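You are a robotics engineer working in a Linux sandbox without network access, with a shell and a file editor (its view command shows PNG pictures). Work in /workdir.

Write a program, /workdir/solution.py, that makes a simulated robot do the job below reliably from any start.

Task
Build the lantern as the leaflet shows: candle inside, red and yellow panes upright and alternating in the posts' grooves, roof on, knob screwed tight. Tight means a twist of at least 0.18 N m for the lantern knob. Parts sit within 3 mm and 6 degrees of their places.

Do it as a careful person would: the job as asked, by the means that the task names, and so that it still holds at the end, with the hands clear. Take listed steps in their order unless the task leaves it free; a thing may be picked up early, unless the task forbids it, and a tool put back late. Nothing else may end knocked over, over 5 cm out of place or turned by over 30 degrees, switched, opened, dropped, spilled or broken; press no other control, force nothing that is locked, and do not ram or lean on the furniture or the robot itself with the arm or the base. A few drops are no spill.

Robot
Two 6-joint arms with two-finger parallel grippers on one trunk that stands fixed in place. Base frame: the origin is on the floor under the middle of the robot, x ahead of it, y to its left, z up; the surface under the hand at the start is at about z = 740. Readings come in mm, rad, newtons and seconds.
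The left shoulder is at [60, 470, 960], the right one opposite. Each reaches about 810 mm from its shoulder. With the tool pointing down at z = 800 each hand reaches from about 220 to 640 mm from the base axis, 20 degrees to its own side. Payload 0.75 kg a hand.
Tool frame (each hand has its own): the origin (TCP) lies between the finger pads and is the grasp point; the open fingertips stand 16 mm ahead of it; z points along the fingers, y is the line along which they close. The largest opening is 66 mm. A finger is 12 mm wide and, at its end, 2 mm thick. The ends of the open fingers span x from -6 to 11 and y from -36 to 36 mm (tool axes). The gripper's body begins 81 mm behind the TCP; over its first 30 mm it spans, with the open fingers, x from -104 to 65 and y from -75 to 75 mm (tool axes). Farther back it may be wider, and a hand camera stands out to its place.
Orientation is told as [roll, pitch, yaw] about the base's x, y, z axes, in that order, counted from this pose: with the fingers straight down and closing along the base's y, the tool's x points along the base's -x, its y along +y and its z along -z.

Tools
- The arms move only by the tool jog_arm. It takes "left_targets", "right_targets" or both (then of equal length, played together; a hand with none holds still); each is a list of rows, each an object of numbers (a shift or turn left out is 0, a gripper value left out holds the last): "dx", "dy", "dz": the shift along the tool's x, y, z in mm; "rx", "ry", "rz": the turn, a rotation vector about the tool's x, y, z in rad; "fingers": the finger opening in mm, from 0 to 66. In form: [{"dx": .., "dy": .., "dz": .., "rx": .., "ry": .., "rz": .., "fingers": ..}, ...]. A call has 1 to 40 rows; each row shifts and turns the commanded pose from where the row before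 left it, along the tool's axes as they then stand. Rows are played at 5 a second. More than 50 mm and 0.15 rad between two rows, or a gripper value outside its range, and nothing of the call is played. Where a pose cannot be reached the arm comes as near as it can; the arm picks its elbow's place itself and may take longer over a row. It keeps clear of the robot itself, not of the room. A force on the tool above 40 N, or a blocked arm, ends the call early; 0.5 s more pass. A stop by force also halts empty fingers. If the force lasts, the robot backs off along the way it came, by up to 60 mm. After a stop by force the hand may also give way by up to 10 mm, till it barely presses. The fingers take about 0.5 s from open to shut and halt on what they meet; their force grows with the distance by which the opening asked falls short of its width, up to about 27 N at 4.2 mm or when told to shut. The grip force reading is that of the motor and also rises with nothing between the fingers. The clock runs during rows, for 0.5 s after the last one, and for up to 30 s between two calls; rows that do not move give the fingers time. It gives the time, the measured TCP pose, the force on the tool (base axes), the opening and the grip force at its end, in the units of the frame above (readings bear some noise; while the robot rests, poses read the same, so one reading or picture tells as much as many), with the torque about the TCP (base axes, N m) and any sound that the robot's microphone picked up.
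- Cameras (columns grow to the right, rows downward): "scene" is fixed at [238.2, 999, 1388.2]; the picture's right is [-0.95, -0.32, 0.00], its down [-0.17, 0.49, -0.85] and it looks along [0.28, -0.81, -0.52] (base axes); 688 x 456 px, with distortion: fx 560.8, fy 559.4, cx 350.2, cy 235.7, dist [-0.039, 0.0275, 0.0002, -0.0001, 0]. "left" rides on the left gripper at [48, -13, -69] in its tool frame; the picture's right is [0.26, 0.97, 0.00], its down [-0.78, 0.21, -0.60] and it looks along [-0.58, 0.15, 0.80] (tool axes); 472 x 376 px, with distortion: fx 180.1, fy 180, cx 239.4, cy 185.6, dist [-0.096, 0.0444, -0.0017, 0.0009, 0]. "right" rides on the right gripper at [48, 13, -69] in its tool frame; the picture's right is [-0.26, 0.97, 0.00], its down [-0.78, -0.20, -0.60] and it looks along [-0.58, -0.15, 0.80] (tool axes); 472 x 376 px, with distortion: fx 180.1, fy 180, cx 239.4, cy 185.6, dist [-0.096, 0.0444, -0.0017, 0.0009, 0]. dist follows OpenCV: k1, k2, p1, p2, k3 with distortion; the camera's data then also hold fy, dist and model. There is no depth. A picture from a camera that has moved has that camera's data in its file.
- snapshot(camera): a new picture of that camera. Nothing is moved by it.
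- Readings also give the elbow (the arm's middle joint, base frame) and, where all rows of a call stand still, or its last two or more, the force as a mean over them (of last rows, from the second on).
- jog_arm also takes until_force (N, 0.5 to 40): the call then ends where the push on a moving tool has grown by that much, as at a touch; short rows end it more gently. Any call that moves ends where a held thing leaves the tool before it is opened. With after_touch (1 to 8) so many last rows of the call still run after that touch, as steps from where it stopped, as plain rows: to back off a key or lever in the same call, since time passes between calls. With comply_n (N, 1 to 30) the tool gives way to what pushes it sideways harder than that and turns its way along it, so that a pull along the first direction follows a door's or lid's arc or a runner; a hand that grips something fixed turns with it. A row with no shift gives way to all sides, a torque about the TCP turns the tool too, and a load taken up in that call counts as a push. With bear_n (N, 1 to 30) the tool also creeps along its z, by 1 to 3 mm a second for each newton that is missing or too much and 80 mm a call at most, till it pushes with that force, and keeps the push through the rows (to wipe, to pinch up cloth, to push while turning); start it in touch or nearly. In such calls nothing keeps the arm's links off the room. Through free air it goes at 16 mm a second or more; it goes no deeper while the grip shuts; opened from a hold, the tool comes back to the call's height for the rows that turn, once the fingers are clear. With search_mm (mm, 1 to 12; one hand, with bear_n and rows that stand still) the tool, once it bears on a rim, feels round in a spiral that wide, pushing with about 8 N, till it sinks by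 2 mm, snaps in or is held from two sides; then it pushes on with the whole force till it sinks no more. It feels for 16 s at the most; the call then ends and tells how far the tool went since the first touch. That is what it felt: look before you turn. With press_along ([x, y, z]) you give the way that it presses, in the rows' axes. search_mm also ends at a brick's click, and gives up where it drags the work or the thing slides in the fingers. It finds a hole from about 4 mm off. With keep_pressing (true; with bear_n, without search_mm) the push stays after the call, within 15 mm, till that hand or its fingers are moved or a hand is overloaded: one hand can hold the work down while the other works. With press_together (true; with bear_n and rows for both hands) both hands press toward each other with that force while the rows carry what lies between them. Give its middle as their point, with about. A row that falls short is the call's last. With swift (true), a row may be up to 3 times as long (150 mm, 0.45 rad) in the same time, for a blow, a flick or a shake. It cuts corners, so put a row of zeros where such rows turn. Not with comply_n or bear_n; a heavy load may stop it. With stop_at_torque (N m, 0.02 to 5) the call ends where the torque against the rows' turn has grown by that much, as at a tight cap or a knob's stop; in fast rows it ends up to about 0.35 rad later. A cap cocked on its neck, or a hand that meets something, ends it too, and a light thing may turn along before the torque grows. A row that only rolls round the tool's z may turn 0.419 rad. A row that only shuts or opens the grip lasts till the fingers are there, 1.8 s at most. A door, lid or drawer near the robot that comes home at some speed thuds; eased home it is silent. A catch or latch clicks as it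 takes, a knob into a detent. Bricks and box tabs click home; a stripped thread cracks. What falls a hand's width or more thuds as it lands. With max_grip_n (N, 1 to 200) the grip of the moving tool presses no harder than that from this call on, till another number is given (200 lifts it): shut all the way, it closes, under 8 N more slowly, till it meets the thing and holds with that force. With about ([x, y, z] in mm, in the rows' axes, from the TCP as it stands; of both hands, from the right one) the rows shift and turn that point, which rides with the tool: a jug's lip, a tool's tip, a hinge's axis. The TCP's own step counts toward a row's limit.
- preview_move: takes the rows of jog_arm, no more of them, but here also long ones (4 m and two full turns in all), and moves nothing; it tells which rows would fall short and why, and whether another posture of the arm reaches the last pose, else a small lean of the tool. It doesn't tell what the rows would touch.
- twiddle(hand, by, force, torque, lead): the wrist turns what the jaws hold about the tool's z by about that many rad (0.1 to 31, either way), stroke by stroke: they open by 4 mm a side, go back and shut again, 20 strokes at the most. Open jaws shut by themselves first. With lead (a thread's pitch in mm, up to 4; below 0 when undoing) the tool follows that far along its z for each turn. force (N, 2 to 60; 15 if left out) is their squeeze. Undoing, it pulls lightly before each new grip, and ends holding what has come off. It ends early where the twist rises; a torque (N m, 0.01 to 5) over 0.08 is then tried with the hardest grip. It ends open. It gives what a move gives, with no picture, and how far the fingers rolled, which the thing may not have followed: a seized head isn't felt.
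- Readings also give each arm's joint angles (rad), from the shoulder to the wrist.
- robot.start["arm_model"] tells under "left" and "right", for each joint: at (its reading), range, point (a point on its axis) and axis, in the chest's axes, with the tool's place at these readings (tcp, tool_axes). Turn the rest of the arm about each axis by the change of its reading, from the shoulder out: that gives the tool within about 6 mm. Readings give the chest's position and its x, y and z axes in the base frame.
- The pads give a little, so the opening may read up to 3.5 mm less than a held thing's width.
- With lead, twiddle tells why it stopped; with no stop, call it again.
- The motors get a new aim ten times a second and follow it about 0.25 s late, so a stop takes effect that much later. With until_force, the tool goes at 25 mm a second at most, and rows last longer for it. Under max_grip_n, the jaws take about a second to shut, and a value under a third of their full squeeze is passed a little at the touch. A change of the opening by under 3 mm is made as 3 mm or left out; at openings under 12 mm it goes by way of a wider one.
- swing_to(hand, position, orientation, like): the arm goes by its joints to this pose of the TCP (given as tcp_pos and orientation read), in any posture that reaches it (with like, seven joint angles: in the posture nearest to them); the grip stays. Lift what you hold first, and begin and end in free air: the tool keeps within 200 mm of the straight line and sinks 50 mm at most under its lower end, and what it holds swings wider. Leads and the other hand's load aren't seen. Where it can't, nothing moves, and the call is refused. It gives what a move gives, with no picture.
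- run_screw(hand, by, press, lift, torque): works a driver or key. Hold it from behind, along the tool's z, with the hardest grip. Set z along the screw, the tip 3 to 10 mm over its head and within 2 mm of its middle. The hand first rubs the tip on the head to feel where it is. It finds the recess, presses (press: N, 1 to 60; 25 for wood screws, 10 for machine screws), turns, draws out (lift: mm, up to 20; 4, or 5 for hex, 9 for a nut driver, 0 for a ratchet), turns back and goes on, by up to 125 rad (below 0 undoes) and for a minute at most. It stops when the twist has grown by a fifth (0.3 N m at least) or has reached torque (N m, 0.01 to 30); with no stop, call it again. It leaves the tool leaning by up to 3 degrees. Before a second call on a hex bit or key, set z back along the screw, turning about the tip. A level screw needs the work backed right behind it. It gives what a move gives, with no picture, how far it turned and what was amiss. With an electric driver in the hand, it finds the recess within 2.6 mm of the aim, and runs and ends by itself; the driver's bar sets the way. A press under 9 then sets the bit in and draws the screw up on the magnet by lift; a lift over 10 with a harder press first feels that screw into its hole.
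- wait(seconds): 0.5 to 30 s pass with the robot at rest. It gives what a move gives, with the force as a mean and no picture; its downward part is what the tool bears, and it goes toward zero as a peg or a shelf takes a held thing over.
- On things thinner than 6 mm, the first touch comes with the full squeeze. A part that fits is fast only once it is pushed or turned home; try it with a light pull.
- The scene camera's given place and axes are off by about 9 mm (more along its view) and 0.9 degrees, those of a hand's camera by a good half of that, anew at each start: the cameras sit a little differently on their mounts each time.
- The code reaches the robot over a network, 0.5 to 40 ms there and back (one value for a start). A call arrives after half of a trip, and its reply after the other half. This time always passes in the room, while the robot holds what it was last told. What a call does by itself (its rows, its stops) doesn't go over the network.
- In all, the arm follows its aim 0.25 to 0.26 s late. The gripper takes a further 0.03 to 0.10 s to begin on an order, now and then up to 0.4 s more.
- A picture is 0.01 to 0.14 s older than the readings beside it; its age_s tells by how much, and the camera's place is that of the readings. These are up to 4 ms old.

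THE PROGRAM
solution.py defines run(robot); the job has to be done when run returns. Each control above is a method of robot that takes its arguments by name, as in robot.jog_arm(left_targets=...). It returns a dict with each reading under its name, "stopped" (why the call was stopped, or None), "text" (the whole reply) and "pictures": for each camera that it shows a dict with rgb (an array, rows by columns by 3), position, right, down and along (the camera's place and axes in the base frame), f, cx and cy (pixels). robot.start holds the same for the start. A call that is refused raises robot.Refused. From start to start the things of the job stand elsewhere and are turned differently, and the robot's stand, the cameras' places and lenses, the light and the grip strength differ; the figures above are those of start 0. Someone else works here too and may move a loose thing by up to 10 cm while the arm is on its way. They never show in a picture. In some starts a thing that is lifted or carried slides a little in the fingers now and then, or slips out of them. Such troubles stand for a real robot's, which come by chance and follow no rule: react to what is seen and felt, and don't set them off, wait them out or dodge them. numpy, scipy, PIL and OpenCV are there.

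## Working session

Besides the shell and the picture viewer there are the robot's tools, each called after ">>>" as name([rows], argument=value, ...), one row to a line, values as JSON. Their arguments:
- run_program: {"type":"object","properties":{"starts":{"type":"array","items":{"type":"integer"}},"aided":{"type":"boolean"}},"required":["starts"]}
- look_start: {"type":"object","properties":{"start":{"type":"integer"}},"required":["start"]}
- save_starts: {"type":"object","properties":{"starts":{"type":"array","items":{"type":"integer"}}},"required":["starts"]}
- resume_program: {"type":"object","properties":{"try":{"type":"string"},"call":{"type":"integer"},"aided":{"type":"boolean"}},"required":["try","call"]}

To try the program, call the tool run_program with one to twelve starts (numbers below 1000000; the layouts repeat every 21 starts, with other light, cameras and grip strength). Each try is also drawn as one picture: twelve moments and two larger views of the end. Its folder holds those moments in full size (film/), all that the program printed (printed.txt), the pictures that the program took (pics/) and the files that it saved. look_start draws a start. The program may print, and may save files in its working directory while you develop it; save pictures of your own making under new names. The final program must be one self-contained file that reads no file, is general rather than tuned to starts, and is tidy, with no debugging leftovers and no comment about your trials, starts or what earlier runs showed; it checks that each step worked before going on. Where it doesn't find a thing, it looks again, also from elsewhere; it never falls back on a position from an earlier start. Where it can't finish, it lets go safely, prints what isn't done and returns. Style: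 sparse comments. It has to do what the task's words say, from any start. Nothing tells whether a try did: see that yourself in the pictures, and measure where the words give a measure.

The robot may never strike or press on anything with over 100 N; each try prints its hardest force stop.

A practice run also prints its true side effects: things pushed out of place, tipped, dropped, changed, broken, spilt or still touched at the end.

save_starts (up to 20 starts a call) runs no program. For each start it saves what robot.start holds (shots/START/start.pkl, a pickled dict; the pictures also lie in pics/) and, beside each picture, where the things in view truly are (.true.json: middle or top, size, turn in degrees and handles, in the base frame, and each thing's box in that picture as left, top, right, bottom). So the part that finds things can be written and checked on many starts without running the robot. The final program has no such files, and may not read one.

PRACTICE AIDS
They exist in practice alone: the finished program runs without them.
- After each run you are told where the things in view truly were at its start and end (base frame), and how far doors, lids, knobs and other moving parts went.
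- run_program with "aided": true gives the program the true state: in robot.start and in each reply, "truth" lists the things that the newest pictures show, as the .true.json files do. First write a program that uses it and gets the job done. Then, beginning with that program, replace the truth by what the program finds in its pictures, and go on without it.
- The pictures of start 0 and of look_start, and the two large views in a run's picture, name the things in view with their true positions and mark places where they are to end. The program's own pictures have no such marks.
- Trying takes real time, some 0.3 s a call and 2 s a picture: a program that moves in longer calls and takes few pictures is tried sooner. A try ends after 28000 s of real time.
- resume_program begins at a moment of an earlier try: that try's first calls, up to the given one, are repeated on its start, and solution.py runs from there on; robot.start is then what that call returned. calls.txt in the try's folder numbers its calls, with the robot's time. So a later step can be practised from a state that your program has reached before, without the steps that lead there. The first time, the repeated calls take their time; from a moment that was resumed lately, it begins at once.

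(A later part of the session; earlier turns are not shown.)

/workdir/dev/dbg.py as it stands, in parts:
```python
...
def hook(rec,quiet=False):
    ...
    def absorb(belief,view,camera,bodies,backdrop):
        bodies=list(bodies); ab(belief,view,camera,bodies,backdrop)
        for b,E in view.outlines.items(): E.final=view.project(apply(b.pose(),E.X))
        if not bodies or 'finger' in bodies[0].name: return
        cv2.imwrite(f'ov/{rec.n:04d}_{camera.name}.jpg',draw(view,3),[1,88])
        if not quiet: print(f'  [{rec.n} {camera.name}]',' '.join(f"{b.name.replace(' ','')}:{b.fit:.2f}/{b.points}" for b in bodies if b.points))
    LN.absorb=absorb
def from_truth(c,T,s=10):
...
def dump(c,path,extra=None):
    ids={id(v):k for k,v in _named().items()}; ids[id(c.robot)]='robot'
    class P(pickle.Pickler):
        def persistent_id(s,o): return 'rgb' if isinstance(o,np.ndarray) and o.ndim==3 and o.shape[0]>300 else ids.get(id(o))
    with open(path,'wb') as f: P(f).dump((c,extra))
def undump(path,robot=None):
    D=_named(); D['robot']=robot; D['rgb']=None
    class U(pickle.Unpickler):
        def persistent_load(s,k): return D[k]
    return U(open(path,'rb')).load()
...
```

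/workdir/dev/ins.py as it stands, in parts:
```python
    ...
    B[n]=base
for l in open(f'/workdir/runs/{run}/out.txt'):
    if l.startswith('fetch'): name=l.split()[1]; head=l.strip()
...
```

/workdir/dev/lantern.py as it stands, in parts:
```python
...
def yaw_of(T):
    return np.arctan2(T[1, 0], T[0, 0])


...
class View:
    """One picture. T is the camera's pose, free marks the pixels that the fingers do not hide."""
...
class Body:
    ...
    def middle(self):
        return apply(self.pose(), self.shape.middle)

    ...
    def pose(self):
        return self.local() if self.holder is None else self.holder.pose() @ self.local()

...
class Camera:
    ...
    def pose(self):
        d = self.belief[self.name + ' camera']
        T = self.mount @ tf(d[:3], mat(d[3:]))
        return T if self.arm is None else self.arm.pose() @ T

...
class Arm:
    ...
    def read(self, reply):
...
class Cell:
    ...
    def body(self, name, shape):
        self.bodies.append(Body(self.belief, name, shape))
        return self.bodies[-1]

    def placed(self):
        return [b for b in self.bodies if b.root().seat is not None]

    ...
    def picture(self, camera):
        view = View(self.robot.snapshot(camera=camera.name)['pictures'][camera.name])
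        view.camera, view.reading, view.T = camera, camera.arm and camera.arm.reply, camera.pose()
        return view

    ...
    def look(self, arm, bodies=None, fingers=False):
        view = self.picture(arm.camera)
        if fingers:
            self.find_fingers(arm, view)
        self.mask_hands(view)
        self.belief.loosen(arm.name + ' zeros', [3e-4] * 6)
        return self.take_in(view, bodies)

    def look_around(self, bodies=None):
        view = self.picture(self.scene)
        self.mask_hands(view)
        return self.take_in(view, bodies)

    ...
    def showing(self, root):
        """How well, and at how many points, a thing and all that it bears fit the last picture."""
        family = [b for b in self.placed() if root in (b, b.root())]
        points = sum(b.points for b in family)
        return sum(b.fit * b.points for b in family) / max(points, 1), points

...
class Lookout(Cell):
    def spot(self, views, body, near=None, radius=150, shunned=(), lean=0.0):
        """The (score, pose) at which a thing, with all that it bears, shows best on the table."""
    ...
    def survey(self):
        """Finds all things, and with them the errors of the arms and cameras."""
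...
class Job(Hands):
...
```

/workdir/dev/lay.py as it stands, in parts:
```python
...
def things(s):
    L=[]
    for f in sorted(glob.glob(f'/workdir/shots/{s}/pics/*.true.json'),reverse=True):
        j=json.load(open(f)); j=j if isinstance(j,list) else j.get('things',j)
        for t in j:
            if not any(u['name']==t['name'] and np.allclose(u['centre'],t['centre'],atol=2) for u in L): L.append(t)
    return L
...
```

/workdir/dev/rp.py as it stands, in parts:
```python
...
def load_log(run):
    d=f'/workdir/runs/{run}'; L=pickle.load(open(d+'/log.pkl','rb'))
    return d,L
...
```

View /workdir/tmp/m.png

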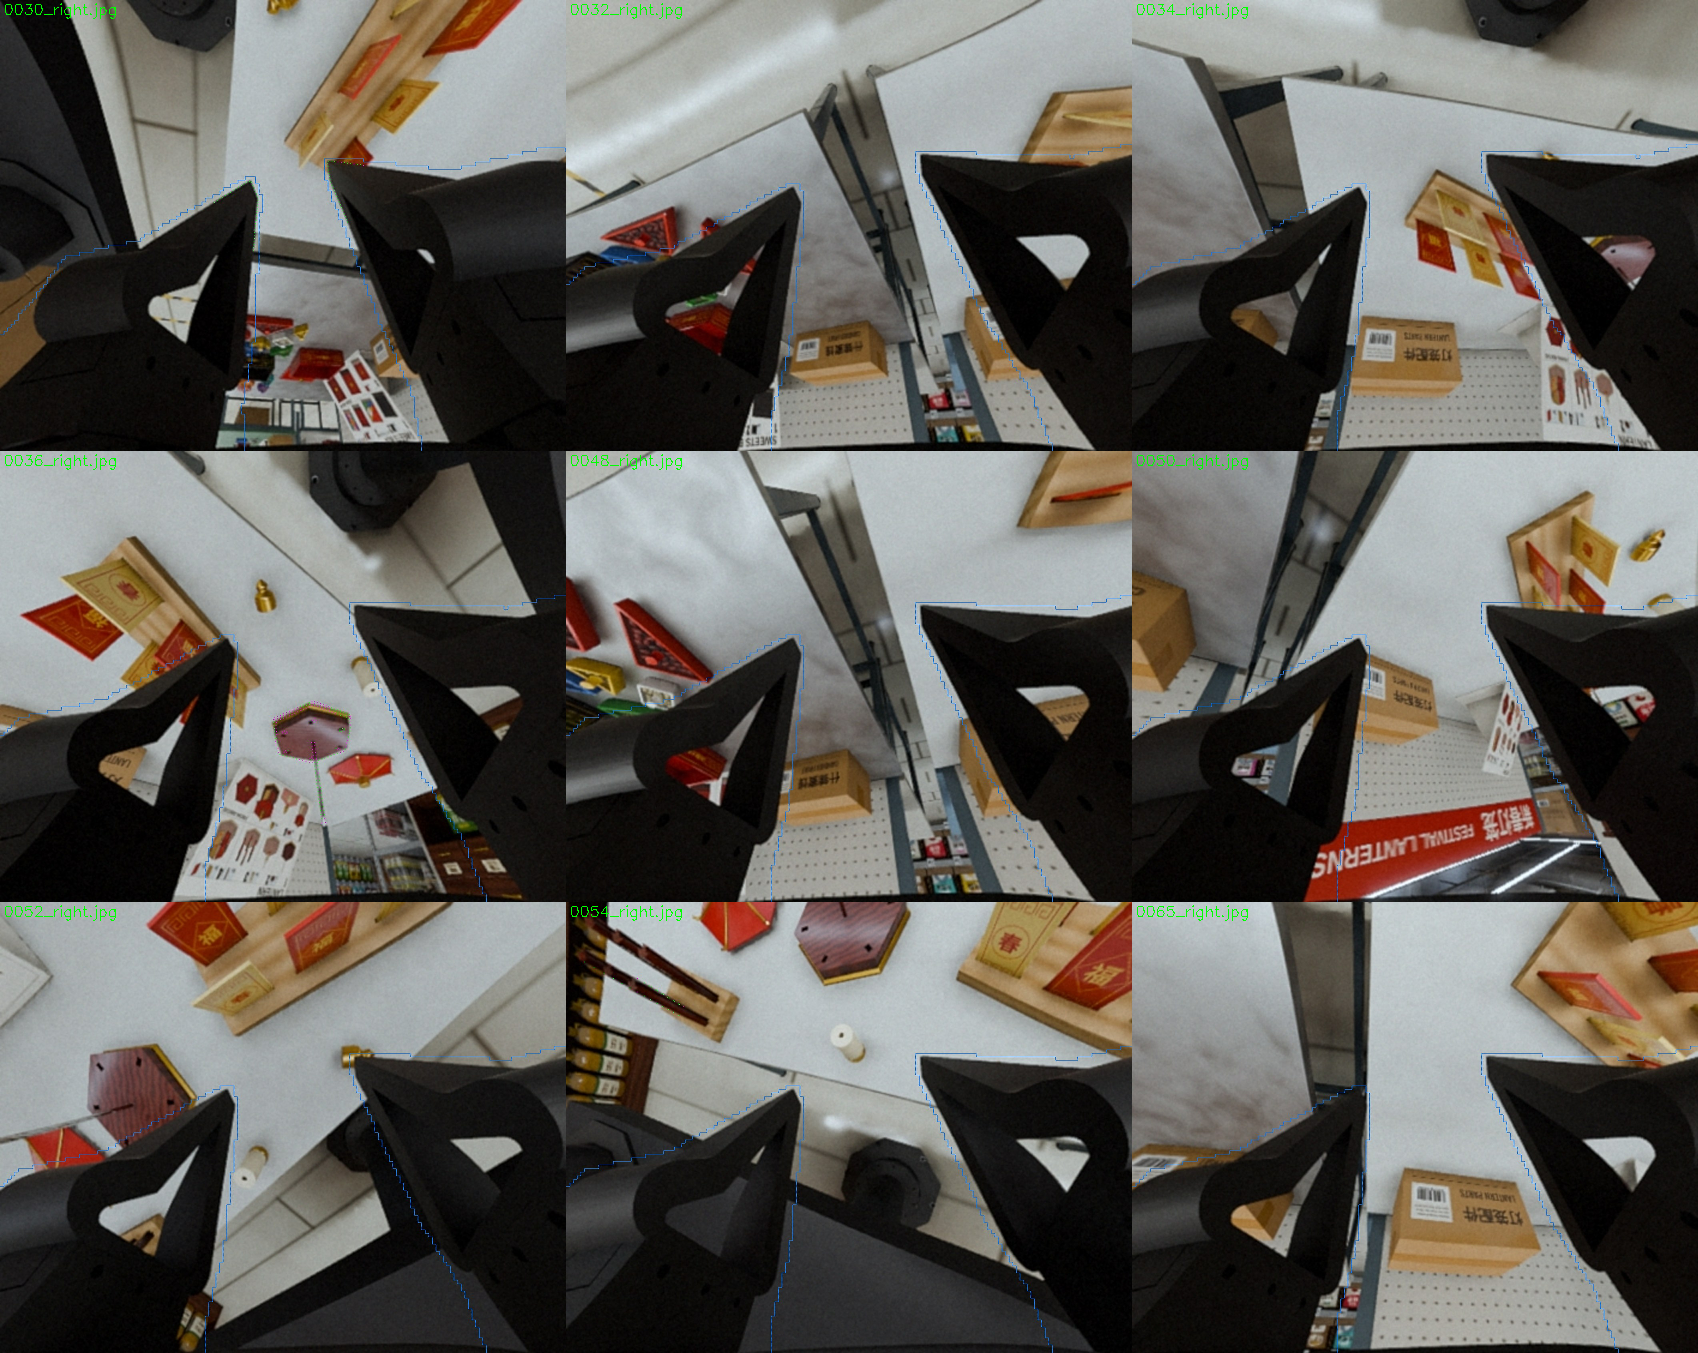

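```bash
cd /workdir; ls -t dev | tr '\n' ' '; echo; grep -l "survey" dev/*.py | grep -v "final\|fallback\|lantern"; sed -n 60,200p dev/dbg.py; cat src/c_vision.py
```

```text
__pycache__ lantern.py wig3.py wig2.py wig.py knobstat.py final_072.py cov.py mock.py final_071.py kz2.py k209.py kz.py fm3.py fm2.py fm1.py scen.py final_069.py resume2.py resume.py oor.py final_064.py probe.py final_063.py m18.py stat4.py m17.py final_057.py m16.py m15.py stat3.py stat2.py m14.py v112.py stat1.py m13.py final_052.py m12.py m11.py m10.py sl.py dbg.py final_049.py m9.py pic.py peek.py fallback_046.py m8.py fallback_044.py lint.py v70.py t4.py t12.py mb.py p_lift.py bd.py bc.py lev.py x.py e.py sab.py m7.py brief.sh m6.py fallback_029.py an13.py an.py an12.py m5.py an11.py an10.py an9.py ins.py moved.py an8.py ed.py an7.py an6.py tr.py an5.py an4.py an3.py an2.py an1.py rp.py cv5.py cv4.py cv3.py cv2_.py cv1.py sv2.py sv.py cc.py dc3.py dc2.py dc.py jr.py dr.py build.py g5.py g4.py g3.py g2.py g1.py lay.py t1.py fr3.py fing3.py fing.py fing2.py fr2.py fr1.py plot.py err3.py err2.py err1.py geo2.py geo1.py vis.py geo0.py data.py mont.py kin.py 
dev/sv.py
dev/sv2.py
    D=_named(); D['robot']=robot; D['rgb']=None
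    class U(pickle.Unpickler):
        def persistent_load(s,k): return D[k]
    return U(open(path,'rb')).load()
def dumps(rec,d='ck'):
    os.makedirs(d,exist_ok=True); sg=Job.sight; ns=Job.next_step; rc=Job.recover
    def sight(c,arm,*b,**k): dump(c,f'{d}/s{rec.n+1}.pkl',(arm,b,k)); return sg(c,arm,*b,**k)
    def next_step(c): dump(c,f'{d}/c{rec.n}.pkl'); f=ns(c); print(f'STEP {f.__name__} call {rec.n}'); return f
    def recover(c): dump(c,f'{d}/r{rec.n}.pkl'); return rc(c)
    Job.sight=sight; Job.next_step=next_step; Job.recover=recover
def st(a,tag='',goal=None):
    r=a.reply; T=a.pose(); n=a.name
    e='' if goal is None else (inv(goal)@T)[:3,3].round(1)
    if tag=='shut': print(f"   {tag} n={a.robot.n} t={r['time']:.0f} err={e} w={a.opening}")
def tb(c,e):
    import traceback
    print('  TROUBLE',getattr(c.robot,'n',''),e,'@'+'/'.join(f.name for f in traceback.extract_tb(e.__traceback__)[1:]))
def sp(c,body,seat,tag):
    tip=(0,0,-TENON*(body in c.posts))
    D=inv(c.base.pose()@seat)@body.pose(); a=body.holder; r=a.reply
    x=f" inhand={(c.belief[body.name]*[1,1,1,57,57,57]).round(1)} fit={body.fit:.2f}/{body.points}"
    if tag=='inspected': return print('   insp'+x)
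    print(f"   {tag:8s} t={r['time']:.0f} tip={(apply(D,tip)-tip).round(1)} rot={(rv(D[:3,:3])*57.3).round(1)} Fz={r[a.name+'_wrist_force'][2]}"+(x if tag[:4]=='over' and not body.name.startswith(('post','pane')) else ''))
LN.st=st; LN.sp=sp; LN.tb=tb
def near(rec,c,body):
    n=body.name.split()[0]; m=body.middle(); L=sorted(rec.true(n),key=lambda t:norm(t[0]-m)); print('   TRUE',body.name,L[:1],'est',m.round(1),round(np.degrees(yaw_of(body.pose()))))
def calibrate(c):
    big=[c.base,c.roof,c.post_rack,c.pane_rack]
    for a,R in ((c.left,c.post_rack),(c.right,c.pane_rack)):
        p=R.pose()[:3,3]; d=p[:2]-a.shoulder[:2]; h=np.arctan2(d[1],d[0]); p=np.r_[a.shoulder[:2]+unit(d)*min(norm(d),430),1020]
        for i,(dh,t) in enumerate(((0,0),(-1.3*a.side,0),(-2.2*a.side,-.5),(1.2*a.side,-.3))):
            c.go(a,leaning(p,h+dh,t),40); c.look(a,big if i<2 else None,fingers=True)
        park(c,a)
def park(c,a): c.park(a)

def slide_test(c,arm,tag):
    if not hasattr(c.robot,'snapshot'): return
    body=c.held(arm); b=c.belief; views=[c.look_around([]),c.look(arm,[])]; x,P,seat=b.x,b.P,body.seat; z0=body.middle()[2]; out=[]
    for drop in (-16,-8,0,8,16):
        b.x,b.P=x.copy(),P.copy(); body.seat=inv(arm.pose())@lift(-drop)@arm.pose()@seat; c.doubt(body,2); o=[]
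        for v in views:
            c.take_in(v); o.append((round(body.fit,2),body.points))
        out.append((o,round(z0-body.middle()[2],1)))
    b.x,b.P,body.seat=x,P,seat
    print('SLIDE',tag,body.name.split()[0],body.grasp.hold.tilt,repr(out).replace('np.float64',''))
LN.slide_test=slide_test
# ---------------------------------------------------------------- pictures

TONE = np.array([[.3, .9, .5], [.4, -.9, .5], [.3, 0, -1]], np.float32)


class View:
    """One picture. T is the camera's pose, free marks the pixels that the fingers do not hide."""

    def __init__(self, picture):
        self.rgb = np.asarray(picture['rgb'])[..., :3]
        self.height, self.width = self.rgb.shape[:2]
        self.f = np.array([picture['f'], picture.get('fy', picture['f'])], float)
        self.centre = np.array([picture['cx'], picture['cy']], float)
        self.dist = np.asarray(picture.get('dist', np.zeros(5)), float)
        u, _, v = np.linalg.svd(np.c_[picture['right'], picture['down'], picture['along']])
        self.told = tf(picture['position'], u @ v)
        self.T = self.told
        pixels = self.rgb.reshape(-1, 3)[::7].astype(float)
        bright = pixels.max(1)
        pale = pixels[(pixels.min(1) > .75 * bright) & (bright >= np.percentile(bright, 70))]
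        white = np.median(pale, 0) if len(pale) > 50 else np.full(3, 200.0)
        self.img = (self.rgb / np.maximum(white, 120)).astype(np.float32)
        self.tone = self.img @ TONE
        self.free = np.ones((self.height, self.width), bool)
        self.blurs, self.outlines, self.camera, self.reading = {}, {}, None, None

    def blurred(self, blur):
        if blur not in self.blurs:
            self.blurs[blur] = cv2.GaussianBlur(self.tone, (0, 0), blur)
        return self.blurs[blur]

    def project(self, X):
        P = apply(inv(self.T), X)
        z = np.maximum(P[..., 2], 1.0)
        x, y = P[..., 0] / z, P[..., 1] / z
        r = np.minimum(x * x + y * y, 4)
        k1, k2, p1, p2, k3 = self.dist
        g = 1 + r * (k1 + r * (k2 + r * k3))
        uv = np.stack([x * g + 2 * p1 * x * y + p2 * (r + 2 * x * x),
                       y * g + p1 * (r + 2 * y * y) + 2 * p2 * x * y], -1)
        return np.where(P[..., 2:] > 10, uv * self.f + self.centre, -1e4)

    def rays(self, uv):
        K = np.array([[self.f[0], 0, self.centre[0]], [0, self.f[1], self.centre[1]], [0, 0, 1]])
        xy = cv2.undistortPointsIter(np.asarray(uv, float).reshape(-1, 1, 2), K, self.dist, None, None, (3, 30, 1e-4))
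        return np.c_[xy[:, 0], np.ones(len(xy))] @ self.T[:3, :3].T

    def sees(self, uv):
        u, v = uv[..., 0], uv[..., 1]
        inside = (u > 3) & (u < self.width - 4) & (v > 3) & (v < self.height - 4)
        return inside & self.free[np.clip(v + .5, 0, self.height - 1).astype(int),
                                  np.clip(u + .5, 0, self.width - 1).astype(int)]

    def render(self, scene):
        """The depth and the colour that a scene would have in this picture."""
        us, vs = np.arange(1, self.width + 2, 3), np.arange(1, self.height + 2, 3)
        layers = np.column_stack(cast(scene, self.T[:3, 3], self.rays(grid(us, vs)))).astype(np.float32)
        image = layers.reshape(len(us), len(vs), 4).swapaxes(0, 1).repeat(3, 0).repeat(3, 1)[:self.height, :self.width]
        return image[..., 0], image[..., 1:]

    def hide(self, scene):
        self.free = self.free & (cv2.erode(self.render(scene)[0], np.ones((7, 7))) > 1e8)

    def hide_balls(self, B):
        mask = np.zeros(self.free.shape, np.uint8)
        depth = apply(inv(self.T), B[:, :3])[:, 2]
        for uv, z, r in zip(self.project(B[:, :3]), depth, B[:, 3]):
            if z > r and np.abs(uv).max() < 1500:
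                cv2.circle(mask, tuple(np.round(uv).astype(int).tolist()), int(1.15 * r / z * self.f[0] + 3), 1, -1)
        self.free = self.free & (mask == 0)

    def sees_past(self, B, X):
        """Which points are in the picture and not in line with one of some balls."""
        to_balls = B[:, :3] - self.T[:3, 3]
        misses = norm(to_balls)[:, None] ** 2 - (to_balls @ unit(X - self.T[:3, 3]).T) ** 2
        return self.sees(self.project(X)) & (misses > (1.15 * B[:, 3:] + 6) ** 2).all(0)

    def slopes(self, X):
        """Pixels per mm of shift along each room axis: points x 2 x 3."""
        return np.stack([self.project(X + d) - self.project(X - d) for d in np.eye(3) * .01], -1) * 50


def sample(image, uv):
    maps = uv.reshape(len(uv), -1, 2).astype(np.float32)
    parts = [cv2.remap(image, m[..., 0], m[..., 1], cv2.INTER_LINEAR, borderMode=cv2.BORDER_REPLICATE)
             for m in np.array_split(maps, len(maps) // 30000 + 1)]
    return np.concatenate(parts).reshape(uv.shape[:-1] + image.shape[2:])


class Outline:
    """The visible edge points of a shape, with the step in colour that is due across each."""

    def __init__(self, view, shape, T, others=(), gap=2.5):
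        eye = view.T[:3, 3]
        origin = (eye - T[:3, 3]) @ T[:3, :3]
        front1, front2 = (((origin - shape.a) * n).sum(1) > 0 for n in (shape.n1, shape.n2))
        edge = np.flatnonzero(np.where(shape.smooth, front1 ^ front2, front1 | front2))
        a, b = unit(shape.a[edge] - origin), unit(shape.b[edge] - origin)
        pixels = norm(a - b) * view.f[0]
        count = np.clip(np.round(pixels / gap), pixels > .8, 80).astype(int)
        t = (np.arange(count.sum()) - np.repeat(np.cumsum(count) - count, count) + .5) / np.repeat(count, count)
        edge = np.repeat(edge, count)
        near, far = norm(shape.a[edge] - origin), norm(shape.b[edge] - origin)
        t = t * near / (t * near + (1 - t) * far)
        X = shape.a[edge] + t[:, None] * (shape.b[edge] - shape.a[edge])
        keep = view.sees(view.project(apply(T, X)))
        edge, X, t = edge[keep], X[keep], t[keep]
        W = apply(T, X)
        uv, ray = view.project(W), W - eye
        along = unit(shape.b[edge] - shape.a[edge]) @ T[:3, :3].T
        side = unit(np.cross(ray, along)) * norm(ray)[:, None] / view.f[0]
        outward = (shape.n1[edge] + shape.n2[edge]) @ T[:3, :3].T * .03
        hit, colour = cast([(shape, T), *others], eye,
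                           np.vstack([ray + outward] + [ray + k * side for k in (.7, -.7, 2, -2)]))
        colour = colour.reshape(5, len(ray), 3)
        step = (colour[1] - colour[2]) @ TONE
        normal = unit(view.project(W + .1 * along) - uv)[:, ::-1] * [-1, 1]
        normal *= np.sign(((view.project(W + side) - uv) * normal).sum(1))[:, None]
        clean = np.nan_to_num(norm(colour[3] - colour[1]) + norm(colour[4] - colour[2]), nan=9) < .25
        keep = ((1 - hit[:len(ray)]) * norm(ray) < .3) & (np.nan_to_num(norm(step)) > .11)
        self.edge, self.t, self.X, self.uv, self.normal, self.step, self.clean = (
            v[keep] for v in (edge, t, X, uv, normal, step, clean))
        self.found, self.weight = self.uv, np.zeros(len(self.uv))

    def __len__(self):
        return len(self.uv)

    def agreement(self, view, uv, blur, pick=slice(None)):
        """How well the steps show at uv (trials x points x 2), from 0 to 1 for each trial."""
        image = view.blurred(blur)
        normal, step = self.normal[pick] * blur, self.step[pick]
        seen = sample(image, uv + normal) - sample(image, uv - normal)
        along = (seen * unit(step)).sum(-1)
        return (np.clip(along / (.35 * norm(step)), 0, 1) * np.clip(along / (norm(seen) + 1e-6), 0, 1)
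                * view.sees(uv)).mean(-1)

    def match(self, view, reach, around=None):
        """Finds each point's step within reach pixels along its normal."""
        around = self.uv if around is None else around
        s = np.arange(-reach - 1.5, reach + 1.51, .5)
        tangent = self.normal[:, ::-1] * [1, -1]
        uv = (around[:, None, None] + s[None, :, None, None] * self.normal[:, None, None]
              + np.array([-1., 0, 1])[None, None, :, None] * tangent[:, None, None])
        profile = sample(view.tone, uv).mean(2)
        seen, s = profile[:, 3:] - profile[:, :-3], (s[3:] + s[:-3]) / 2
        along = np.einsum('nsc,nc->ns', seen, unit(self.step))
        strength = np.minimum(along, .5 * norm(self.step)[:, None]) * np.clip(along / (norm(seen) + 1e-6), 0, 1)
        peak = (along[:, 1:-1] >= along[:, :-2]) & (along[:, 1:-1] > along[:, 2:])
        score = np.where(peak, strength[:, 1:-1] * (1 - .5 * (s[1:-1] / (reach + .5)) ** 2), 0)
        i, j = np.arange(len(self)), score.argmax(1) + 1
        a, b, c = along[i, j - 1], along[i, j], along[i, j + 1]
        offset = s[j] + .25 * np.clip((a - c) / np.minimum(a - 2 * b + c, -1e-6), -1, 1)
        self.found = around + offset[:, None] * self.normal
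        self.weight = np.clip((score[i, j - 1] - .025) / .06, 0, 1) * np.where(self.clean, 1, .3) * view.sees(self.found)

    def misses(self, view, T):
        return ((view.project(apply(T, self.X)) - self.found) * self.normal).sum(1)

    def fit(self, view, T):
        good = (self.weight > 0) & (np.abs(self.misses(view, T)) < 1)
        return np.average(good, weights=np.minimum(norm(self.step), .5) * np.where(self.clean, 1, .4))


# ---------------------------------------------------------------- what is known

class Belief:
    """One Gaussian over the arms' errors and the poses of all things, in named blocks."""

    def __init__(self):
        self.x, self.P, self.blocks = np.zeros(0), np.zeros((0, 0)), {}

    def reset(self, name, sigma):
        if name not in self.blocks:
            self.blocks[name] = np.arange(len(sigma)) + len(self.x)
            self.x, self.P = np.pad(self.x, (0, len(sigma))), np.pad(self.P, (0, len(sigma)))
        i = self.blocks[name]
        self.x[i] = self.P[i, :] = self.P[:, i] = 0
        self.loosen(name, sigma)

    def loosen(self, name, sigma, basis=None):
        i = self.blocks[name]
        root = np.diag(sigma) if basis is None else basis * sigma
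        self.P[np.ix_(i, i)] += root @ root.T

    def __getitem__(self, name):
        return self.x[self.blocks[name]]

    def slopes(self, pose, names):
        """The twist of pose() per unit of each state."""
        J, start = np.zeros((6, len(self.x))), pose()
        for i in np.concatenate([self.blocks[n] for n in names]):
            if self.P[i, i] > 0:
                self.x[i] += 1e-5
                moved = pose()
                self.x[i] -= 1e-5
                S = moved[:3, :3] @ start[:3, :3].T
                J[:, i] = np.r_[moved[:3, 3] - start[:3, 3], S[2, 1], S[0, 2], S[1, 0]] * 1e5
        return J


class Body:
    """A thing whose pose is that of its holder (None for the room), a seat on it and a small unknown rest."""

    def __init__(self, belief, name, shape):
        self.belief, self.name, self.shape = belief, name, shape
        self.holder = self.seat = self.grasp = self.home = None
        self.fit, self.points, self.missing, self.tumbled = 0.0, 0, False, False
        self.leans, self.shown_at, self.seen_from = [], [], []

    def put(self, holder, seat, sigma=np.zeros(6)):
        self.holder, self.seat = holder, seat
        self.belief.reset(self.name, sigma)

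    def loosen(self, sigma, frame):
        """Adds doubt along and about the axes of a frame in the room."""
        F = inv(self.pose()) @ frame
        R = F[:3, :3]
        self.belief.loosen(self.name, sigma, np.block([[R, np.cross(F[:3, 3], R.T).T], [np.zeros((3, 3)), R]]))

    def middle(self):
        return apply(self.pose(), self.shape.middle)

    def root(self):
        """The body that bears this one and is itself in a hand or on the table."""
        return self.holder.root() if isinstance(self.holder, Body) else self

    def local(self):
        d = self.belief[self.name]
        return self.seat @ tf(d[:3], mat(d[3:]))

    def pose(self):
        return self.local() if self.holder is None else self.holder.pose() @ self.local()

    def names(self):
        return [self.name] + ([] if self.holder is None else self.holder.names())

    def seen(self, fit=.6, points=12):
        return self.fit >= fit and self.points >= points


def relative_slopes(belief, camera, body, camera_slopes):
    """Twist of the body against the camera, about the body's origin, per unit of each state."""
    J = belief.slopes(body.pose, body.names()) - camera_slopes
    J[:3] -= np.cross(camera_slopes[3:].T, body.pose()[:3, 3] - camera.pose()[:3, 3]).T
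    return J


def twist_slopes(view, T, X, pivot=None):
    """Pixels per unit of twist of the pose T about its origin or a pivot: points x 2 x 6."""
    W = apply(T, X)
    A = view.slopes(W)
    return np.concatenate([A, np.cross((W - (T[:3, 3] if pivot is None else pivot))[:, None], A)], 2)


def search(parts, spread, effort=1.0):
    """The (score, twist) that lays some (view, outline, slopes) best on their pictures; spread is its covariance."""
    total = sum(len(outline) for _, outline, _ in parts)
    pick = slice(None, None, total // 120 + 1)
    values, vectors = np.linalg.eigh(spread)
    root = vectors * np.sqrt(np.maximum(values, 0))
    Bs = [A[pick] @ root for _, _, A in parts]
    B = np.concatenate(Bs)
    sharpness = np.einsum('nck,ncl->kl', B, B) / len(B)
    rng = np.random.default_rng(0)
    mean, cov = np.zeros(6), np.eye(6) * 1.4
    for count, blur in ((2500, 2.2), (700, 1.7), (400, 1.3), (300, 1.0)):
        trials = np.vstack([mean, rng.multivariate_normal(mean, cov, int(count * effort))])
        score = sum(outline.agreement(view, outline.uv[pick] + np.moveaxis(B @ trials.T, 2, 0), blur, pick) * len(outline)
                    for (view, outline, _), B in zip(parts, Bs)) / total
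        order = np.argsort(.004 * (trials ** 2).sum(1) - score)
        mean = trials[order[0]]
        near = trials[order[:int(25 * effort ** .5)]] - mean
        cov = np.linalg.inv(np.linalg.inv(near.T @ near / len(near) + np.eye(6) * 1e-3) + sharpness / (1.5 * blur) ** 2)
    return score[order[0]], root @ mean


def absorb(belief, view, camera, bodies, backdrop):
    """Updates the belief with the edges of the bodies in one picture, leaving out those that do not fit."""
    x0, bodies = belief.x.copy(), list(bodies)
    while bodies:
        belief.x = x0.copy()
        H, outlines = fit_edges(belief, view, camera, bodies, backdrop)
        for body in bodies:
            outline = outlines.get(body)
            body.points = len(outline) if outline else 0
            body.fit = outline.fit(view, body.pose()) if outline else 0.0
        bad = [b for b in outlines if b.fit < .45]
        if not bad:
            P = np.linalg.solve(np.eye(len(H)) + belief.P @ H, belief.P)
            belief.P = (P + P.T) / 2
            view.outlines = outlines
            return
        worst = min(b.fit for b in bad)
        bodies = [b for b in outlines if b.fit >= min(.45, worst + .15)]
    belief.x = x0
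    view.T = camera.pose()


def fit_edges(belief, view, camera, bodies, backdrop):
    x0, n = belief.x.copy(), len(belief.x)
    H, outlines = np.zeros((n, n)), {}
    for stage in range(3):
        view.T = camera.pose()
        scene = {b: (b.shape, b.pose()) for b in [*backdrop, *bodies]}
        camera_slopes = belief.slopes(camera.pose, camera.names())
        outlines, slopes = {}, {}
        for body in bodies:
            outline = Outline(view, *scene[body], [v for b, v in scene.items() if b is not body])
            if len(outline) < 8:
                continue
            J = relative_slopes(belief, camera, body, camera_slopes)
            around, reach = None, (3, 2.5, 1.5)[stage]
            if stage == 0:
                A, spread = twist_slopes(view, body.pose(), outline.X), J @ belief.P @ J.T
                if np.einsum('nck,kl,ncl->', A, spread, A) / len(A) > 1.5 ** 2:
                    around = outline.uv + A @ search([(view, outline, A)], spread)[1]
            outline.match(view, reach, around)
            outlines[body], slopes[body] = outline, J
        for step in range(3):
            H, g = np.zeros((n, n)), np.zeros(n)
            for body, outline in outlines.items():
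                T = body.pose()
                A = np.einsum('nc,nck->nk', outline.normal, twist_slopes(view, T, outline.X))
                miss = outline.misses(view, T)
                # The points of one edge share much of their error.
                w = outline.weight / (.3 ** 2 + .2 ** 2 * np.bincount(outline.edge)[outline.edge])
                if stage or step:
                    w = w / (1 + (miss / (1.5, .8, .5)[stage]) ** 2)
                H += slopes[body].T @ (A.T @ (w[:, None] * A)) @ slopes[body]
                g += slopes[body].T @ (A.T @ (w * miss))
            belief.x = x0 + np.linalg.solve(np.eye(n) + belief.P @ H, belief.P @ (H @ (belief.x - x0) - g))
            view.T = camera.pose()
    return H, outlines
```

```bash
cd /workdir; cat dev/sv2.py; cat dev/rp.py; cat dev/lay.py; ls runs/*/log.pkl | wc -l; ls runs/*/log.pkl | cut -d/ -f2 | tr '\n' ' ' | sed 's/_start/:/g'
```

```text
import os; os.environ['OMP_NUM_THREADS']=os.environ['OPENBLAS_NUM_THREADS']='1'
from dbg import *; import lay,sys,io,contextlib
from sv import Replay
def prep(s):
    """survey up to the large things; returns cell, views, truth cell"""
    L=pickle.load(open(f'/workdir/runs/023_start{s}/log.pkl','rb')); rb=Replay(L); c=Job(rb); t=Job(rb); from_truth(t,lay.things(s)); V=[]
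    def outlooks():
        for n,k,r in L[1:]:
            if n!='snapshot':
                for x in c.arms: x.read(r)
                continue
            rb.now=r
            V.append(c.look_around([]) if k['camera']=='scene' else c.look(c.left if k['camera']=='left' else c.right,[],fingers=True))
        return V
    def find(body,views):
        if body in (c.knob,c.candle): raise StopIteration
        sc,T=c.spot(views,body); body.put(None,T)
    c.outlooks=outlooks; c.find=find
    with contextlib.redirect_stdout(io.StringIO()):
        try: c.survey()
        except StopIteration: pass
    del c.outlooks, c.find
    D=np.median([getattr(c,n).middle()-getattr(t,n).middle() for n in ('base','roof','post_rack','pane_rack')],0)*[1,1,0]
    c.robot=None
    for a in c.arms: a.robot=None
    for v in V: v.blurs={}
    pickle.dump((c,V,tf(D)@t.candle.pose(),tf(D)@t.knob.pose()),open(f'/workdir/tmp/sv{s}.pkl','wb'))
def load(s):
    c,V,Tc,Tk=pickle.load(open(f'/workdir/tmp/sv{s}.pkl','rb'))
    for b,sh in [(c.base,BASE),(c.roof,ROOF),(c.candle,CANDLE),(c.knob,KNOB),(c.post_rack,POST_RACK),(c.pane_rack,PANE_RACK)]+[(p,POST) for p in c.posts]+[(p,PANES[ANY]) for p in c.panes]: b.shape=sh
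    c.__class__=Job
    return c,V,Tc,Tk
ALL=[0,2,3,5,6,7,9,12,14,15]
if __name__=='__main__':
    from multiprocessing import Pool
    with Pool(2) as p: p.map(prep,ALL,1)
"""replay a logged run with its own lantern.py and dump (cell, view) before each sight -> tmp/rp/RUN/N.pkl"""
import os; os.environ['OMP_NUM_THREADS']=os.environ['OPENBLAS_NUM_THREADS']='1'
import sys,pickle,glob,io,contextlib,numpy as np,cv2
def load_log(run):
    d=f'/workdir/runs/{run}'; L=pickle.load(open(d+'/log.pkl','rb'))
    return d,L
def picture(d,L,n):
    name,k,r=L[n]; cam=k['camera']; fs=[f for f in sorted(glob.glob(f'{d}/pics/*_{cam}.png'),key=lambda f:int(os.path.basename(f).split('_')[0]))]
    idx=[i for i,x in enumerate(L) if x[0]=='snapshot' and x[1]['camera']==cam]
    f=fs[len(fs)-len(idx)+idx.index(n)]
    return {**r['pictures'][cam],'rgb':cv2.imread(f)[...,::-1].copy()}
class Replay:
    class Refused(Exception): pass
    def __init__(s,run): s.d,s.L=load_log(run); s.start=s.L[0][2]; s.n=0
    def __getattr__(s,n):
        def f(**k):
            s.n+=1
            if s.n>=len(s.L) or s.L[s.n][0]!=n: raise SystemExit(f'diverged at {s.n}')
            r=s.L[s.n][2]
            return {**r,'pictures':{k['camera']:picture(s.d,s.L,s.n)}} if n=='snapshot' else r
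        return f
if __name__=='__main__':
    sys.path.insert(0,'/workdir/runs/'+sys.argv[1]); from dbg import *
    rb=Replay(sys.argv[1]); dumps(rb,rb.d+'/ck')
    with contextlib.redirect_stdout(io.StringIO()): LN.run(rb)
import json,glob,pickle,numpy as np,cv2
def things(s):
    L=[]
    for f in sorted(glob.glob(f'/workdir/shots/{s}/pics/*.true.json'),reverse=True):
        j=json.load(open(f)); j=j if isinstance(j,list) else j.get('things',j)
        for t in j:
            if not any(u['name']==t['name'] and np.allclose(u['centre'],t['centre'],atol=2) for u in L): L.append(t)
    return L
if __name__=='__main__':
    from mont import mont
    ims=[]
    for s in range(20):
        L=things(s); k=.25; im=np.full((200,380,3),255,np.uint8)
        P=lambda p:(int(190-p[1]*k),int(215-p[0]*k))
        for y in (470,-470):
            for r in (490,600): cv2.circle(im,P((60,y)),int(r*k),(200,200,200),1)
        cv2.line(im,P((290,800)),P((290,-800)),(200,200,200))
        for t in L:
            n=t['name']; c=t['centre']; a=np.radians(t['yaw']); d=np.array([np.cos(a),np.sin(a)])
            if 'base' in n: cv2.circle(im,P(c),int(100*k),(0,0,120),2)
            elif 'roof' in n: cv2.circle(im,P(c),int(110*k),(0,0,255),1)
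            elif 'candle' in n: cv2.circle(im,P(c),int(17*k),(255,0,0),-1)
            elif 'knob' in n: cv2.arrowedLine(im,P(c[:2]-30*d),P(c[:2]+30*d),(0,140,0),1,tipLength=.4)
        for n,(l,w) in (('post',(100,170)),('pane',(270,110))):
            ts=[t for t in L if n in t['name']]
            if len(ts)!=6: print(s,n,len(ts))
            c=np.mean([t['centre'][:2] for t in ts],0); a=np.radians(ts[0]['yaw']); R=np.array([[np.cos(a),-np.sin(a)],[np.sin(a),np.cos(a)]])
            cv2.polylines(im,[np.array([P(c+R@[i*l/2,j*w/2]) for i,j in ((1,1),(1,-1),(-1,-1),(-1,1))])],True,(0,120,200),1)
        ims.append(im)
    mont(ims,'/workdir/tmp/m.png',4,1,list(range(20)))
194
004:0 005:0 006:0 006:2 006:4 007:0 007:4 008:18 009:18 010:17 011:19 012:1 012:19 013:19 014:19 015:19 016:19 017:19 018:19 019:19 020:19 021:19 022:0 022:10 022:12 022:14 022:15 022:2 022:3 022:5 022:6 022:7 022:8 022:9 023:0 023:12 023:14 023:15 023:2 023:3 023:5 023:6 023:7 023:9 024:17 024:19 025:0 025:1 025:2 025:3 025:4 025:5 026:0 026:1 026:2 026:3 026:4 026:5 027:10 027:11 027:6 027:7 027:8 027:9 028:12 028:13 028:14 028:15 028:16 028:17 030:1 030:13 030:15 030:18 030:19 030:3 031:11 031:13 031:15 031:17 031:19 031:7 032:26 032:29 032:31 032:35 032:37 032:39 033:22 033:28 033:32 033:33 033:42 033:51 035:33 036:33 037:40 037:48 037:49 037:50 037:54 037:72 038:48 038:49 038:50 038:51 038:54 038:72 042:49 042:50 042:51 042:54 042:72 043:46 043:63 043:69 043:70 043:76 043:93 048:135 048:58 048:59 048:60 048:61 048:97 051:62 051:91 053:34 053:36 053:38 053:41 053:83 053:85 055:112 055:36 055:64 055:65 055:66 055:73 056:74 056:77 056:78 056:79 056:80 056:81 058:100 058:101 058:113 058:92 058:98 058:99 059:92 060:92 061:104 061:105 061:111 061:115 061:133 061:156 062:107 062:108 062:117 062:132 062:136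 062:139 064:200 064:201 064:202 064:203 064:204 064:205 065:203 066:204 067:204 068:204 069:204 071:209 071:212 071:213 071:214 071:215 071:216 072:217 072:218 072:219 072:220 072:221 072:222 073:205 073:220 073:222 073:223 073:224 073:225 
```

```bash
cd /workdir/dev; cat > sv3.py <<'E'
import os; os.environ['OMP_NUM_THREADS']=os.environ['OPENBLAS_NUM_THREADS']='1'
from dbg import *; import lay,sys,io,contextlib,rp
class R:
    class Refused(Exception): pass
    def __init__(s,L): s.start=L[0][2]
    def snapshot(s,camera): return s.now
def views_of(run,noise=0,seed=0):
    d,L=rp.load_log(run); rb=R(L); c=Job(rb); V=[]; rng=np.random.default_rng(seed)
    for i,(n,k,r) in enumerate(L):
        if i==0: continue
        if n!='snapshot':
            for x in c.arms: x.read(r)
            continue
        p=rp.picture(d,L,i)
        if noise: p['rgb']=np.clip(p['rgb']+rng.normal(0,noise,p['rgb'].shape),0,255).astype('uint8')
        rb.now={**r,'pictures':{k['camera']:p}}
        V.append(c.look_around([]) if k['camera']=='scene' else c.look(c.left if k['camera']=='left' else c.right,[],fingers=True))
        if k['camera']=='scene': break
    return c,V
def truth(c,run):
    t=Job(c.robot); from_truth(t,lay.things(int(run.split('start')[1].split('_')[0])%21)); return t
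def errs(c,t):
    out=[]
    for n,per in (('base',60),('post_rack',180),('roof',60),('pane_rack',180)):
        a,b=getattr(c,n),getattr(t,n)
        out.append('none' if a.seat is None else f"{(a.middle()-b.middle())[:2].round().astype(int)}{(np.degrees(yaw_of(a.pose())-yaw_of(b.pose()))+per/2)%per-per/2:+.0f}")
    return ' '.join(out)
def state(c): return ' '.join(f"{a.name[0]} z{(c.belief[a.name+' zeros']/[.02,.012,.012,.06,.05,.06]).round(1)} s{(c.belief[a.name+' stand']/[9,7,4,.004,.004]).round(1)} c{(c.belief[a.name+' camera']/[4,4,8,.008,.008,.008]).round(1)}" for a in c.arms)
if __name__=='__main__':
    run=sys.argv[1]; c,V=views_of(run); t=truth(c,run); print(state(c))
    c.outlooks=lambda:V
    def find(body,views): raise StopIteration
    c.find=find
    pin=c.pin
    def p(view,body,T,s):
        r=pin(view,body,T,s); print('pin',body.name,V.index(view),r,np.round(c.showing(body),2),errs(c,t)); return r
    c.pin=p; ti=c.take_in
    def take_in(view,bodies=None):
        r=ti(view,bodies)
        if bodies and len(bodies)>7: print('  take',V.index(view),' '.join(f'{b.fit:.2f}/{b.points}' for b in (c.base,c.post_rack,c.roof,c.pane_rack)),errs(c,t))
        return r
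    c.take_in=take_in
    try: c.survey()
    except StopIteration: pass
    print(state(c))
E
ls ../shots | tr '\n' ' '; time python3 sv3.py 073_start205; python3 sv3.py 064_start205
```

```text
0 1 10 11 12 13 14 15 16 17 18 19 2 3 4 5 6 7 8 9 l z[ 0.  0.  0.  0. -0.  0.] s[ 0.  0.  0.  0. -0.] c[-0.7  1.7 -0.3  0.8 -0.  -0.6] r z[ 0.  0.  0. -0.  0.  0.] s[ 0.  0.  0. -0.  0.] c[-0.6  1.4 -0.8 -1.2  0.2  0.4]
pin base 5 True [  0.93 240.  ] [ -9 -24]-5 none none none
pin post rack 5 True [  0.98 256.  ] [-11 -23]-5 [ 13 -10]-4 none none
pin roof 4 True [  1. 241.] [ -7 -19]-2 [  3 -13]-2 [  2 -20]-2 none
pin pane rack 2 True [  1. 110.] [ -8 -19]-2 [  2 -13]-2 [  1 -20]-2 [-18 -17]-2
  take 5 0.92/238 1.00/91 0.00/0 0.00/0 [ -8 -19]-2 [  2 -13]-1 [  1 -21]-2 [-18 -17]-2
  take 0 0.95/145 0.98/106 0.99/122 1.00/26 [ -8 -18]-2 [  0 -14]-1 [ -2 -21]-2 [-18 -16]-2
  take 1 0.87/155 1.00/51 0.97/65 1.00/55 [ -8 -18]-2 [  0 -13]-1 [ -2 -21]-2 [-17 -16]-2
  take 3 0.95/199 0.95/41 0.99/231 1.00/47 [ -7 -19]-2 [  1 -14]-1 [ -1 -21]-2 [-17 -17]-2
  take 6 0.00/0 0.00/0 0.00/0 0.53/114 [ -6 -14]-2 [ 2 -9]-1 [  0 -16]-2 [-16 -12]-2
  take 7 0.53/66 0.00/0 0.00/0 0.11/73 [-18 -21]-2 [-10 -16]-1 [-12 -23]-2 [-28 -19]-2
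  take 8 0.38/143 0.00/18 0.00/0 0.01/72 [-18 -21]-2 [-10 -16]-1 [-12 -23]-2 [-28 -19]-2
  take 9 0.13/168 0.07/32 0.14/91 0.45/81 [-18 -21]-2 [-10 -16]-1 [-12 -23]-2 [-28 -19]-2
  take 10 0.00/0 0.00/0 0.00/0 0.17/63 [-18 -21]-2 [-10 -16]-1 [-12 -23]-2 [-28 -19]-2
  take 11 0.00/0 0.00/0 0.00/0 0.12/97 [-18 -21]-2 [-10 -16]-1 [-12 -23]-2 [-28 -19]-2
  take 2 0.93/257 0.00/0 0.81/157 1.00/110 [-19 -21]-2 [-10 -16]-1 [-12 -23]-2 [-29 -19]-2
  take 4 0.99/171 0.96/46 1.00/240 0.00/0 [-18 -21]-2 [-10 -16]-1 [-11 -23]-2 [-29 -19]-2
  take 12 0.96/209 0.99/92 1.00/198 0.99/81 [-20 -12]-1 [-15  -9]-0 [-16 -13]-1 [-26 -11]-1
    counts [np.int64(8), np.int64(6), np.int64(6), np.int64(5)]
l z[ 0.4 -0.2 -0.3 -1.4  0.2 -1.3] s[-1.4  0.3 -0.4 -0.3 -0.1] c[-0.7  1.6 -0.3  0.5 -0.1 -0.6] r z[-2.1 -1.9 -0.7 -0.3  1.5 -2.9] s[ 2.1  0.7  1.4  1.1 -0.4] c[-0.8  1.4 -0.8 -1.1  0.9  0.4]
l z[ 0. -0. -0.  0. -0.  0.] s[ 0.  0.  0.  0. -0.] c[-0.7  1.7 -0.3  0.7 -0.  -0.6] r z[ 0.  0.  0. -0.  0.  0.] s[ 0.  0.  0. -0.  0.] c[-0.6  1.4 -0.8 -1.2  0.1  0.4]
pin base 5 True [  0.92 239.  ] [-10 -25]-5 none none none
pin post rack 5 True [  0.99 257.  ] [-12 -24]-5 [ 15 -11]-5 none none
pin roof 4 True [  1. 241.] [ -8 -19]-3 [  3 -13]-2 [  2 -21]-3 none
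pin pane rack 2 True [  1. 111.] [ -8 -19]-2 [  2 -13]-2 [  1 -21]-2 [-18 -18]-2
  take 5 0.91/238 1.00/91 0.00/0 0.00/0 [ -8 -19]-2 [  2 -14]-1 [  1 -21]-2 [-19 -18]-2
  take 0 0.95/145 0.92/106 1.00/118 1.00/25 [ -8 -19]-2 [  0 -14]-1 [ -2 -21]-2 [-18 -16]-2
  take 1 0.87/153 0.98/51 0.99/65 1.00/56 [ -8 -18]-2 [  0 -14]-1 [ -2 -21]-2 [-17 -16]-2
  take 3 0.95/198 0.95/41 0.99/231 1.00/46 [ -7 -19]-2 [  1 -14]-1 [ -1 -21]-2 [-17 -17]-2
  take 6 0.00/0 0.00/0 0.00/0 0.54/115 [ -6 -14]-2 [ 2 -9]-1 [  0 -16]-2 [-16 -12]-2
  take 7 0.54/66 0.00/0 0.00/0 0.17/73 [-17 -21]-2 [ -9 -16]-1 [-11 -23]-2 [-28 -19]-2
  take 8 0.42/144 0.00/17 0.00/0 0.10/74 [-17 -21]-2 [ -9 -16]-1 [-11 -23]-2 [-28 -19]-2
  take 9 0.14/167 0.02/32 0.16/91 0.48/78 [-16 -21]-2 [ -8 -16]-1 [-10 -24]-2 [-27 -19]-2
  take 10 0.00/0 0.00/0 0.00/0 0.09/64 [-16 -21]-2 [ -8 -16]-1 [-10 -24]-2 [-27 -19]-2
  take 11 0.00/0 0.00/0 0.00/0 0.09/98 [-16 -21]-2 [ -8 -16]-1 [-10 -24]-2 [-27 -19]-2
  take 2 0.94/255 0.00/0 0.80/157 1.00/109 [-17 -21]-2 [ -8 -16]-1 [-10 -24]-2 [-27 -19]-2
  take 4 0.99/171 1.00/45 1.00/240 0.00/0 [-17 -21]-2 [ -8 -16]-1 [ -9 -24]-2 [-27 -19]-2
  take 12 0.96/209 0.99/92 1.00/198 0.99/81 [-19 -12]-1 [-14  -9]-0 [-15 -13]-1 [-25 -11]-1
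    counts [np.int64(8), np.int64(6), np.int64(6), np.int64(5)]
l z[ 0.4 -0.1 -0.4 -1.4  0.2 -1.3] s[-1.3  0.3 -0.3 -0.4 -0. ] c[-0.7  1.6 -0.3  0.6 -0.1 -0.6] r z[-1.7 -1.8 -0.7 -0.4  1.5 -2.6] s[ 1.8  0.7  1.4  1.1 -0.3] c[-0.8  1.3 -0.8 -1.5  1.2  0.5]
real	0m19.483s
user	0m19.370s
sys	0m0.256s
```

```bash
cd /workdir/dev; mkdir -p ../tmp/sv4; cat > sv4.py <<'E'
from sv3 import *
import glob
def runs():
    D={}
    for f in sorted(glob.glob('/workdir/runs/*/log.pkl')):
        run=f.split('/')[-2]; n=int(run[:3]); s=run.split('start')[1]
        if n>=25 and s.isdigit() and os.path.exists(f'/workdir/runs/{run}/out.txt') and 'counts' in open(f'/workdir/runs/{run}/out.txt').read(3000): D[int(s)]=run
    return [D[k] for k in sorted(D,reverse=True)]
class Stop(Exception): pass
def prep(run):
  try:
    c,V=views_of(run); large=[c.base,c.post_rack,c.roof,c.pane_rack]; F={}; P=[]
    with contextlib.redirect_stdout(io.StringIO()):
        for body in large:
            finds=sorted(((*c.spot([view],body,lean=.03),view) for view in V[:-1]),key=first)[::-1]
            F[body.name]=[(s,None if T is None else inv(v.T)@T,V.index(v)) for s,T,v in finds]
            if not any(c.pin(view,body,T,30) for score,T,view in finds[:3] if score>.3): body.seat=None
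    dump(c,f'/workdir/tmp/sv4/{run}.pkl',([(v.camera,v.reading,np.packbits(v.free),len(v.outlines)) for v in V],F))
    fits={}
    for view in sorted(V,key=lambda view:-len(view.outlines)):
        c.take_in(view,[b for b in c.placed() if b not in c.panes])
        fits.setdefault(view.camera.name,[]).extend((b.fit,b.points) for b in large)
    print(run,' '.join(f'{k[0]}{np.average(np.array(v)[:,0],weights=np.array(v)[:,1]+1e-9):.2f}' for k,v in sorted(fits.items())),''.join('lr'[f[0][2]>5] for f in F.values()),[b.name for b in large if b.seat is None],flush=True)
  except Exception as e: print(run,'EXC',repr(e),flush=True)
def load(run):
    d,L=rp.load_log(run); c,(W,F)=undump(f'/workdir/tmp/sv4/{run}.pkl',R(L)); V=[]
    for i,(cam,reading,free,n) in zip([i for i,e in enumerate(L) if e[0]=='snapshot'],W):
        v=View(rp.picture(d,L,i)); v.camera,v.reading=cam,reading; v.free=np.unpackbits(free)[:v.free.size].reshape(v.free.shape).astype(bool); v.outlines=dict.fromkeys(range(n)); V.append(v)
    return c,V,F
if __name__=='__main__':
    from multiprocessing import Pool
    R_=runs(); print(len(R_),flush=True)
    with Pool(2) as p: p.map(prep,R_,1)
E
nohup python3 sv4.py > ../tmp/sv4.txt 2>&1 &
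sleep 240; cat /workdir/tmp/sv4.txt
```

```text
108
073_start224 l0.91 r0.90 s0.93 llll []
073_start225 l0.92 r0.89 s0.91 llll []
073_start222 l0.94 r0.93 s0.96 lllr []
073_start223 l0.94 r0.90 s0.96 lllr []
073_start220 l0.89 r0.92 s0.93 llll []
072_start221 l0.92 r0.93 s0.93 llll []
072_start219 l0.95 r0.96 s0.82 rrlr []
072_start218 l0.90 r0.93 s0.97 lllr []
071_start216 l0.93 r0.96 s0.95 lllr []
072_start217 l0.93 r0.89 s0.97 rllr []
071_start215 l0.94 r0.91 s0.92 lllr []
071_start214 l0.94 r0.92 s0.98 llll []
071_start213 l0.92 r0.93 s0.81 lllr []
071_start212 l0.94 r0.91 s0.94 lllr []
071_start209 l0.93 r0.93 s0.94 llll []
073_start205 l0.95 r0.25 s0.98 llll []
064_start204 l0.89 r0.92 s0.95 lllr []
064_start203 l0.94 r0.91 s0.95 llll []
064_start202 l0.93 r0.91 s0.94 lllr []
064_start201 l0.93 r0.94 s0.93 lllr []
064_start200 l0.92 r0.94 s0.99 rllr []
061_start156 l0.96 r0.96 s0.97 rrlr []
062_start139 l0.92 r0.90 s0.88 lllr []
048_start135 EXC IndexError('list index out of range')
062_start136 l0.89 r0.91 s0.92 lllr []
```

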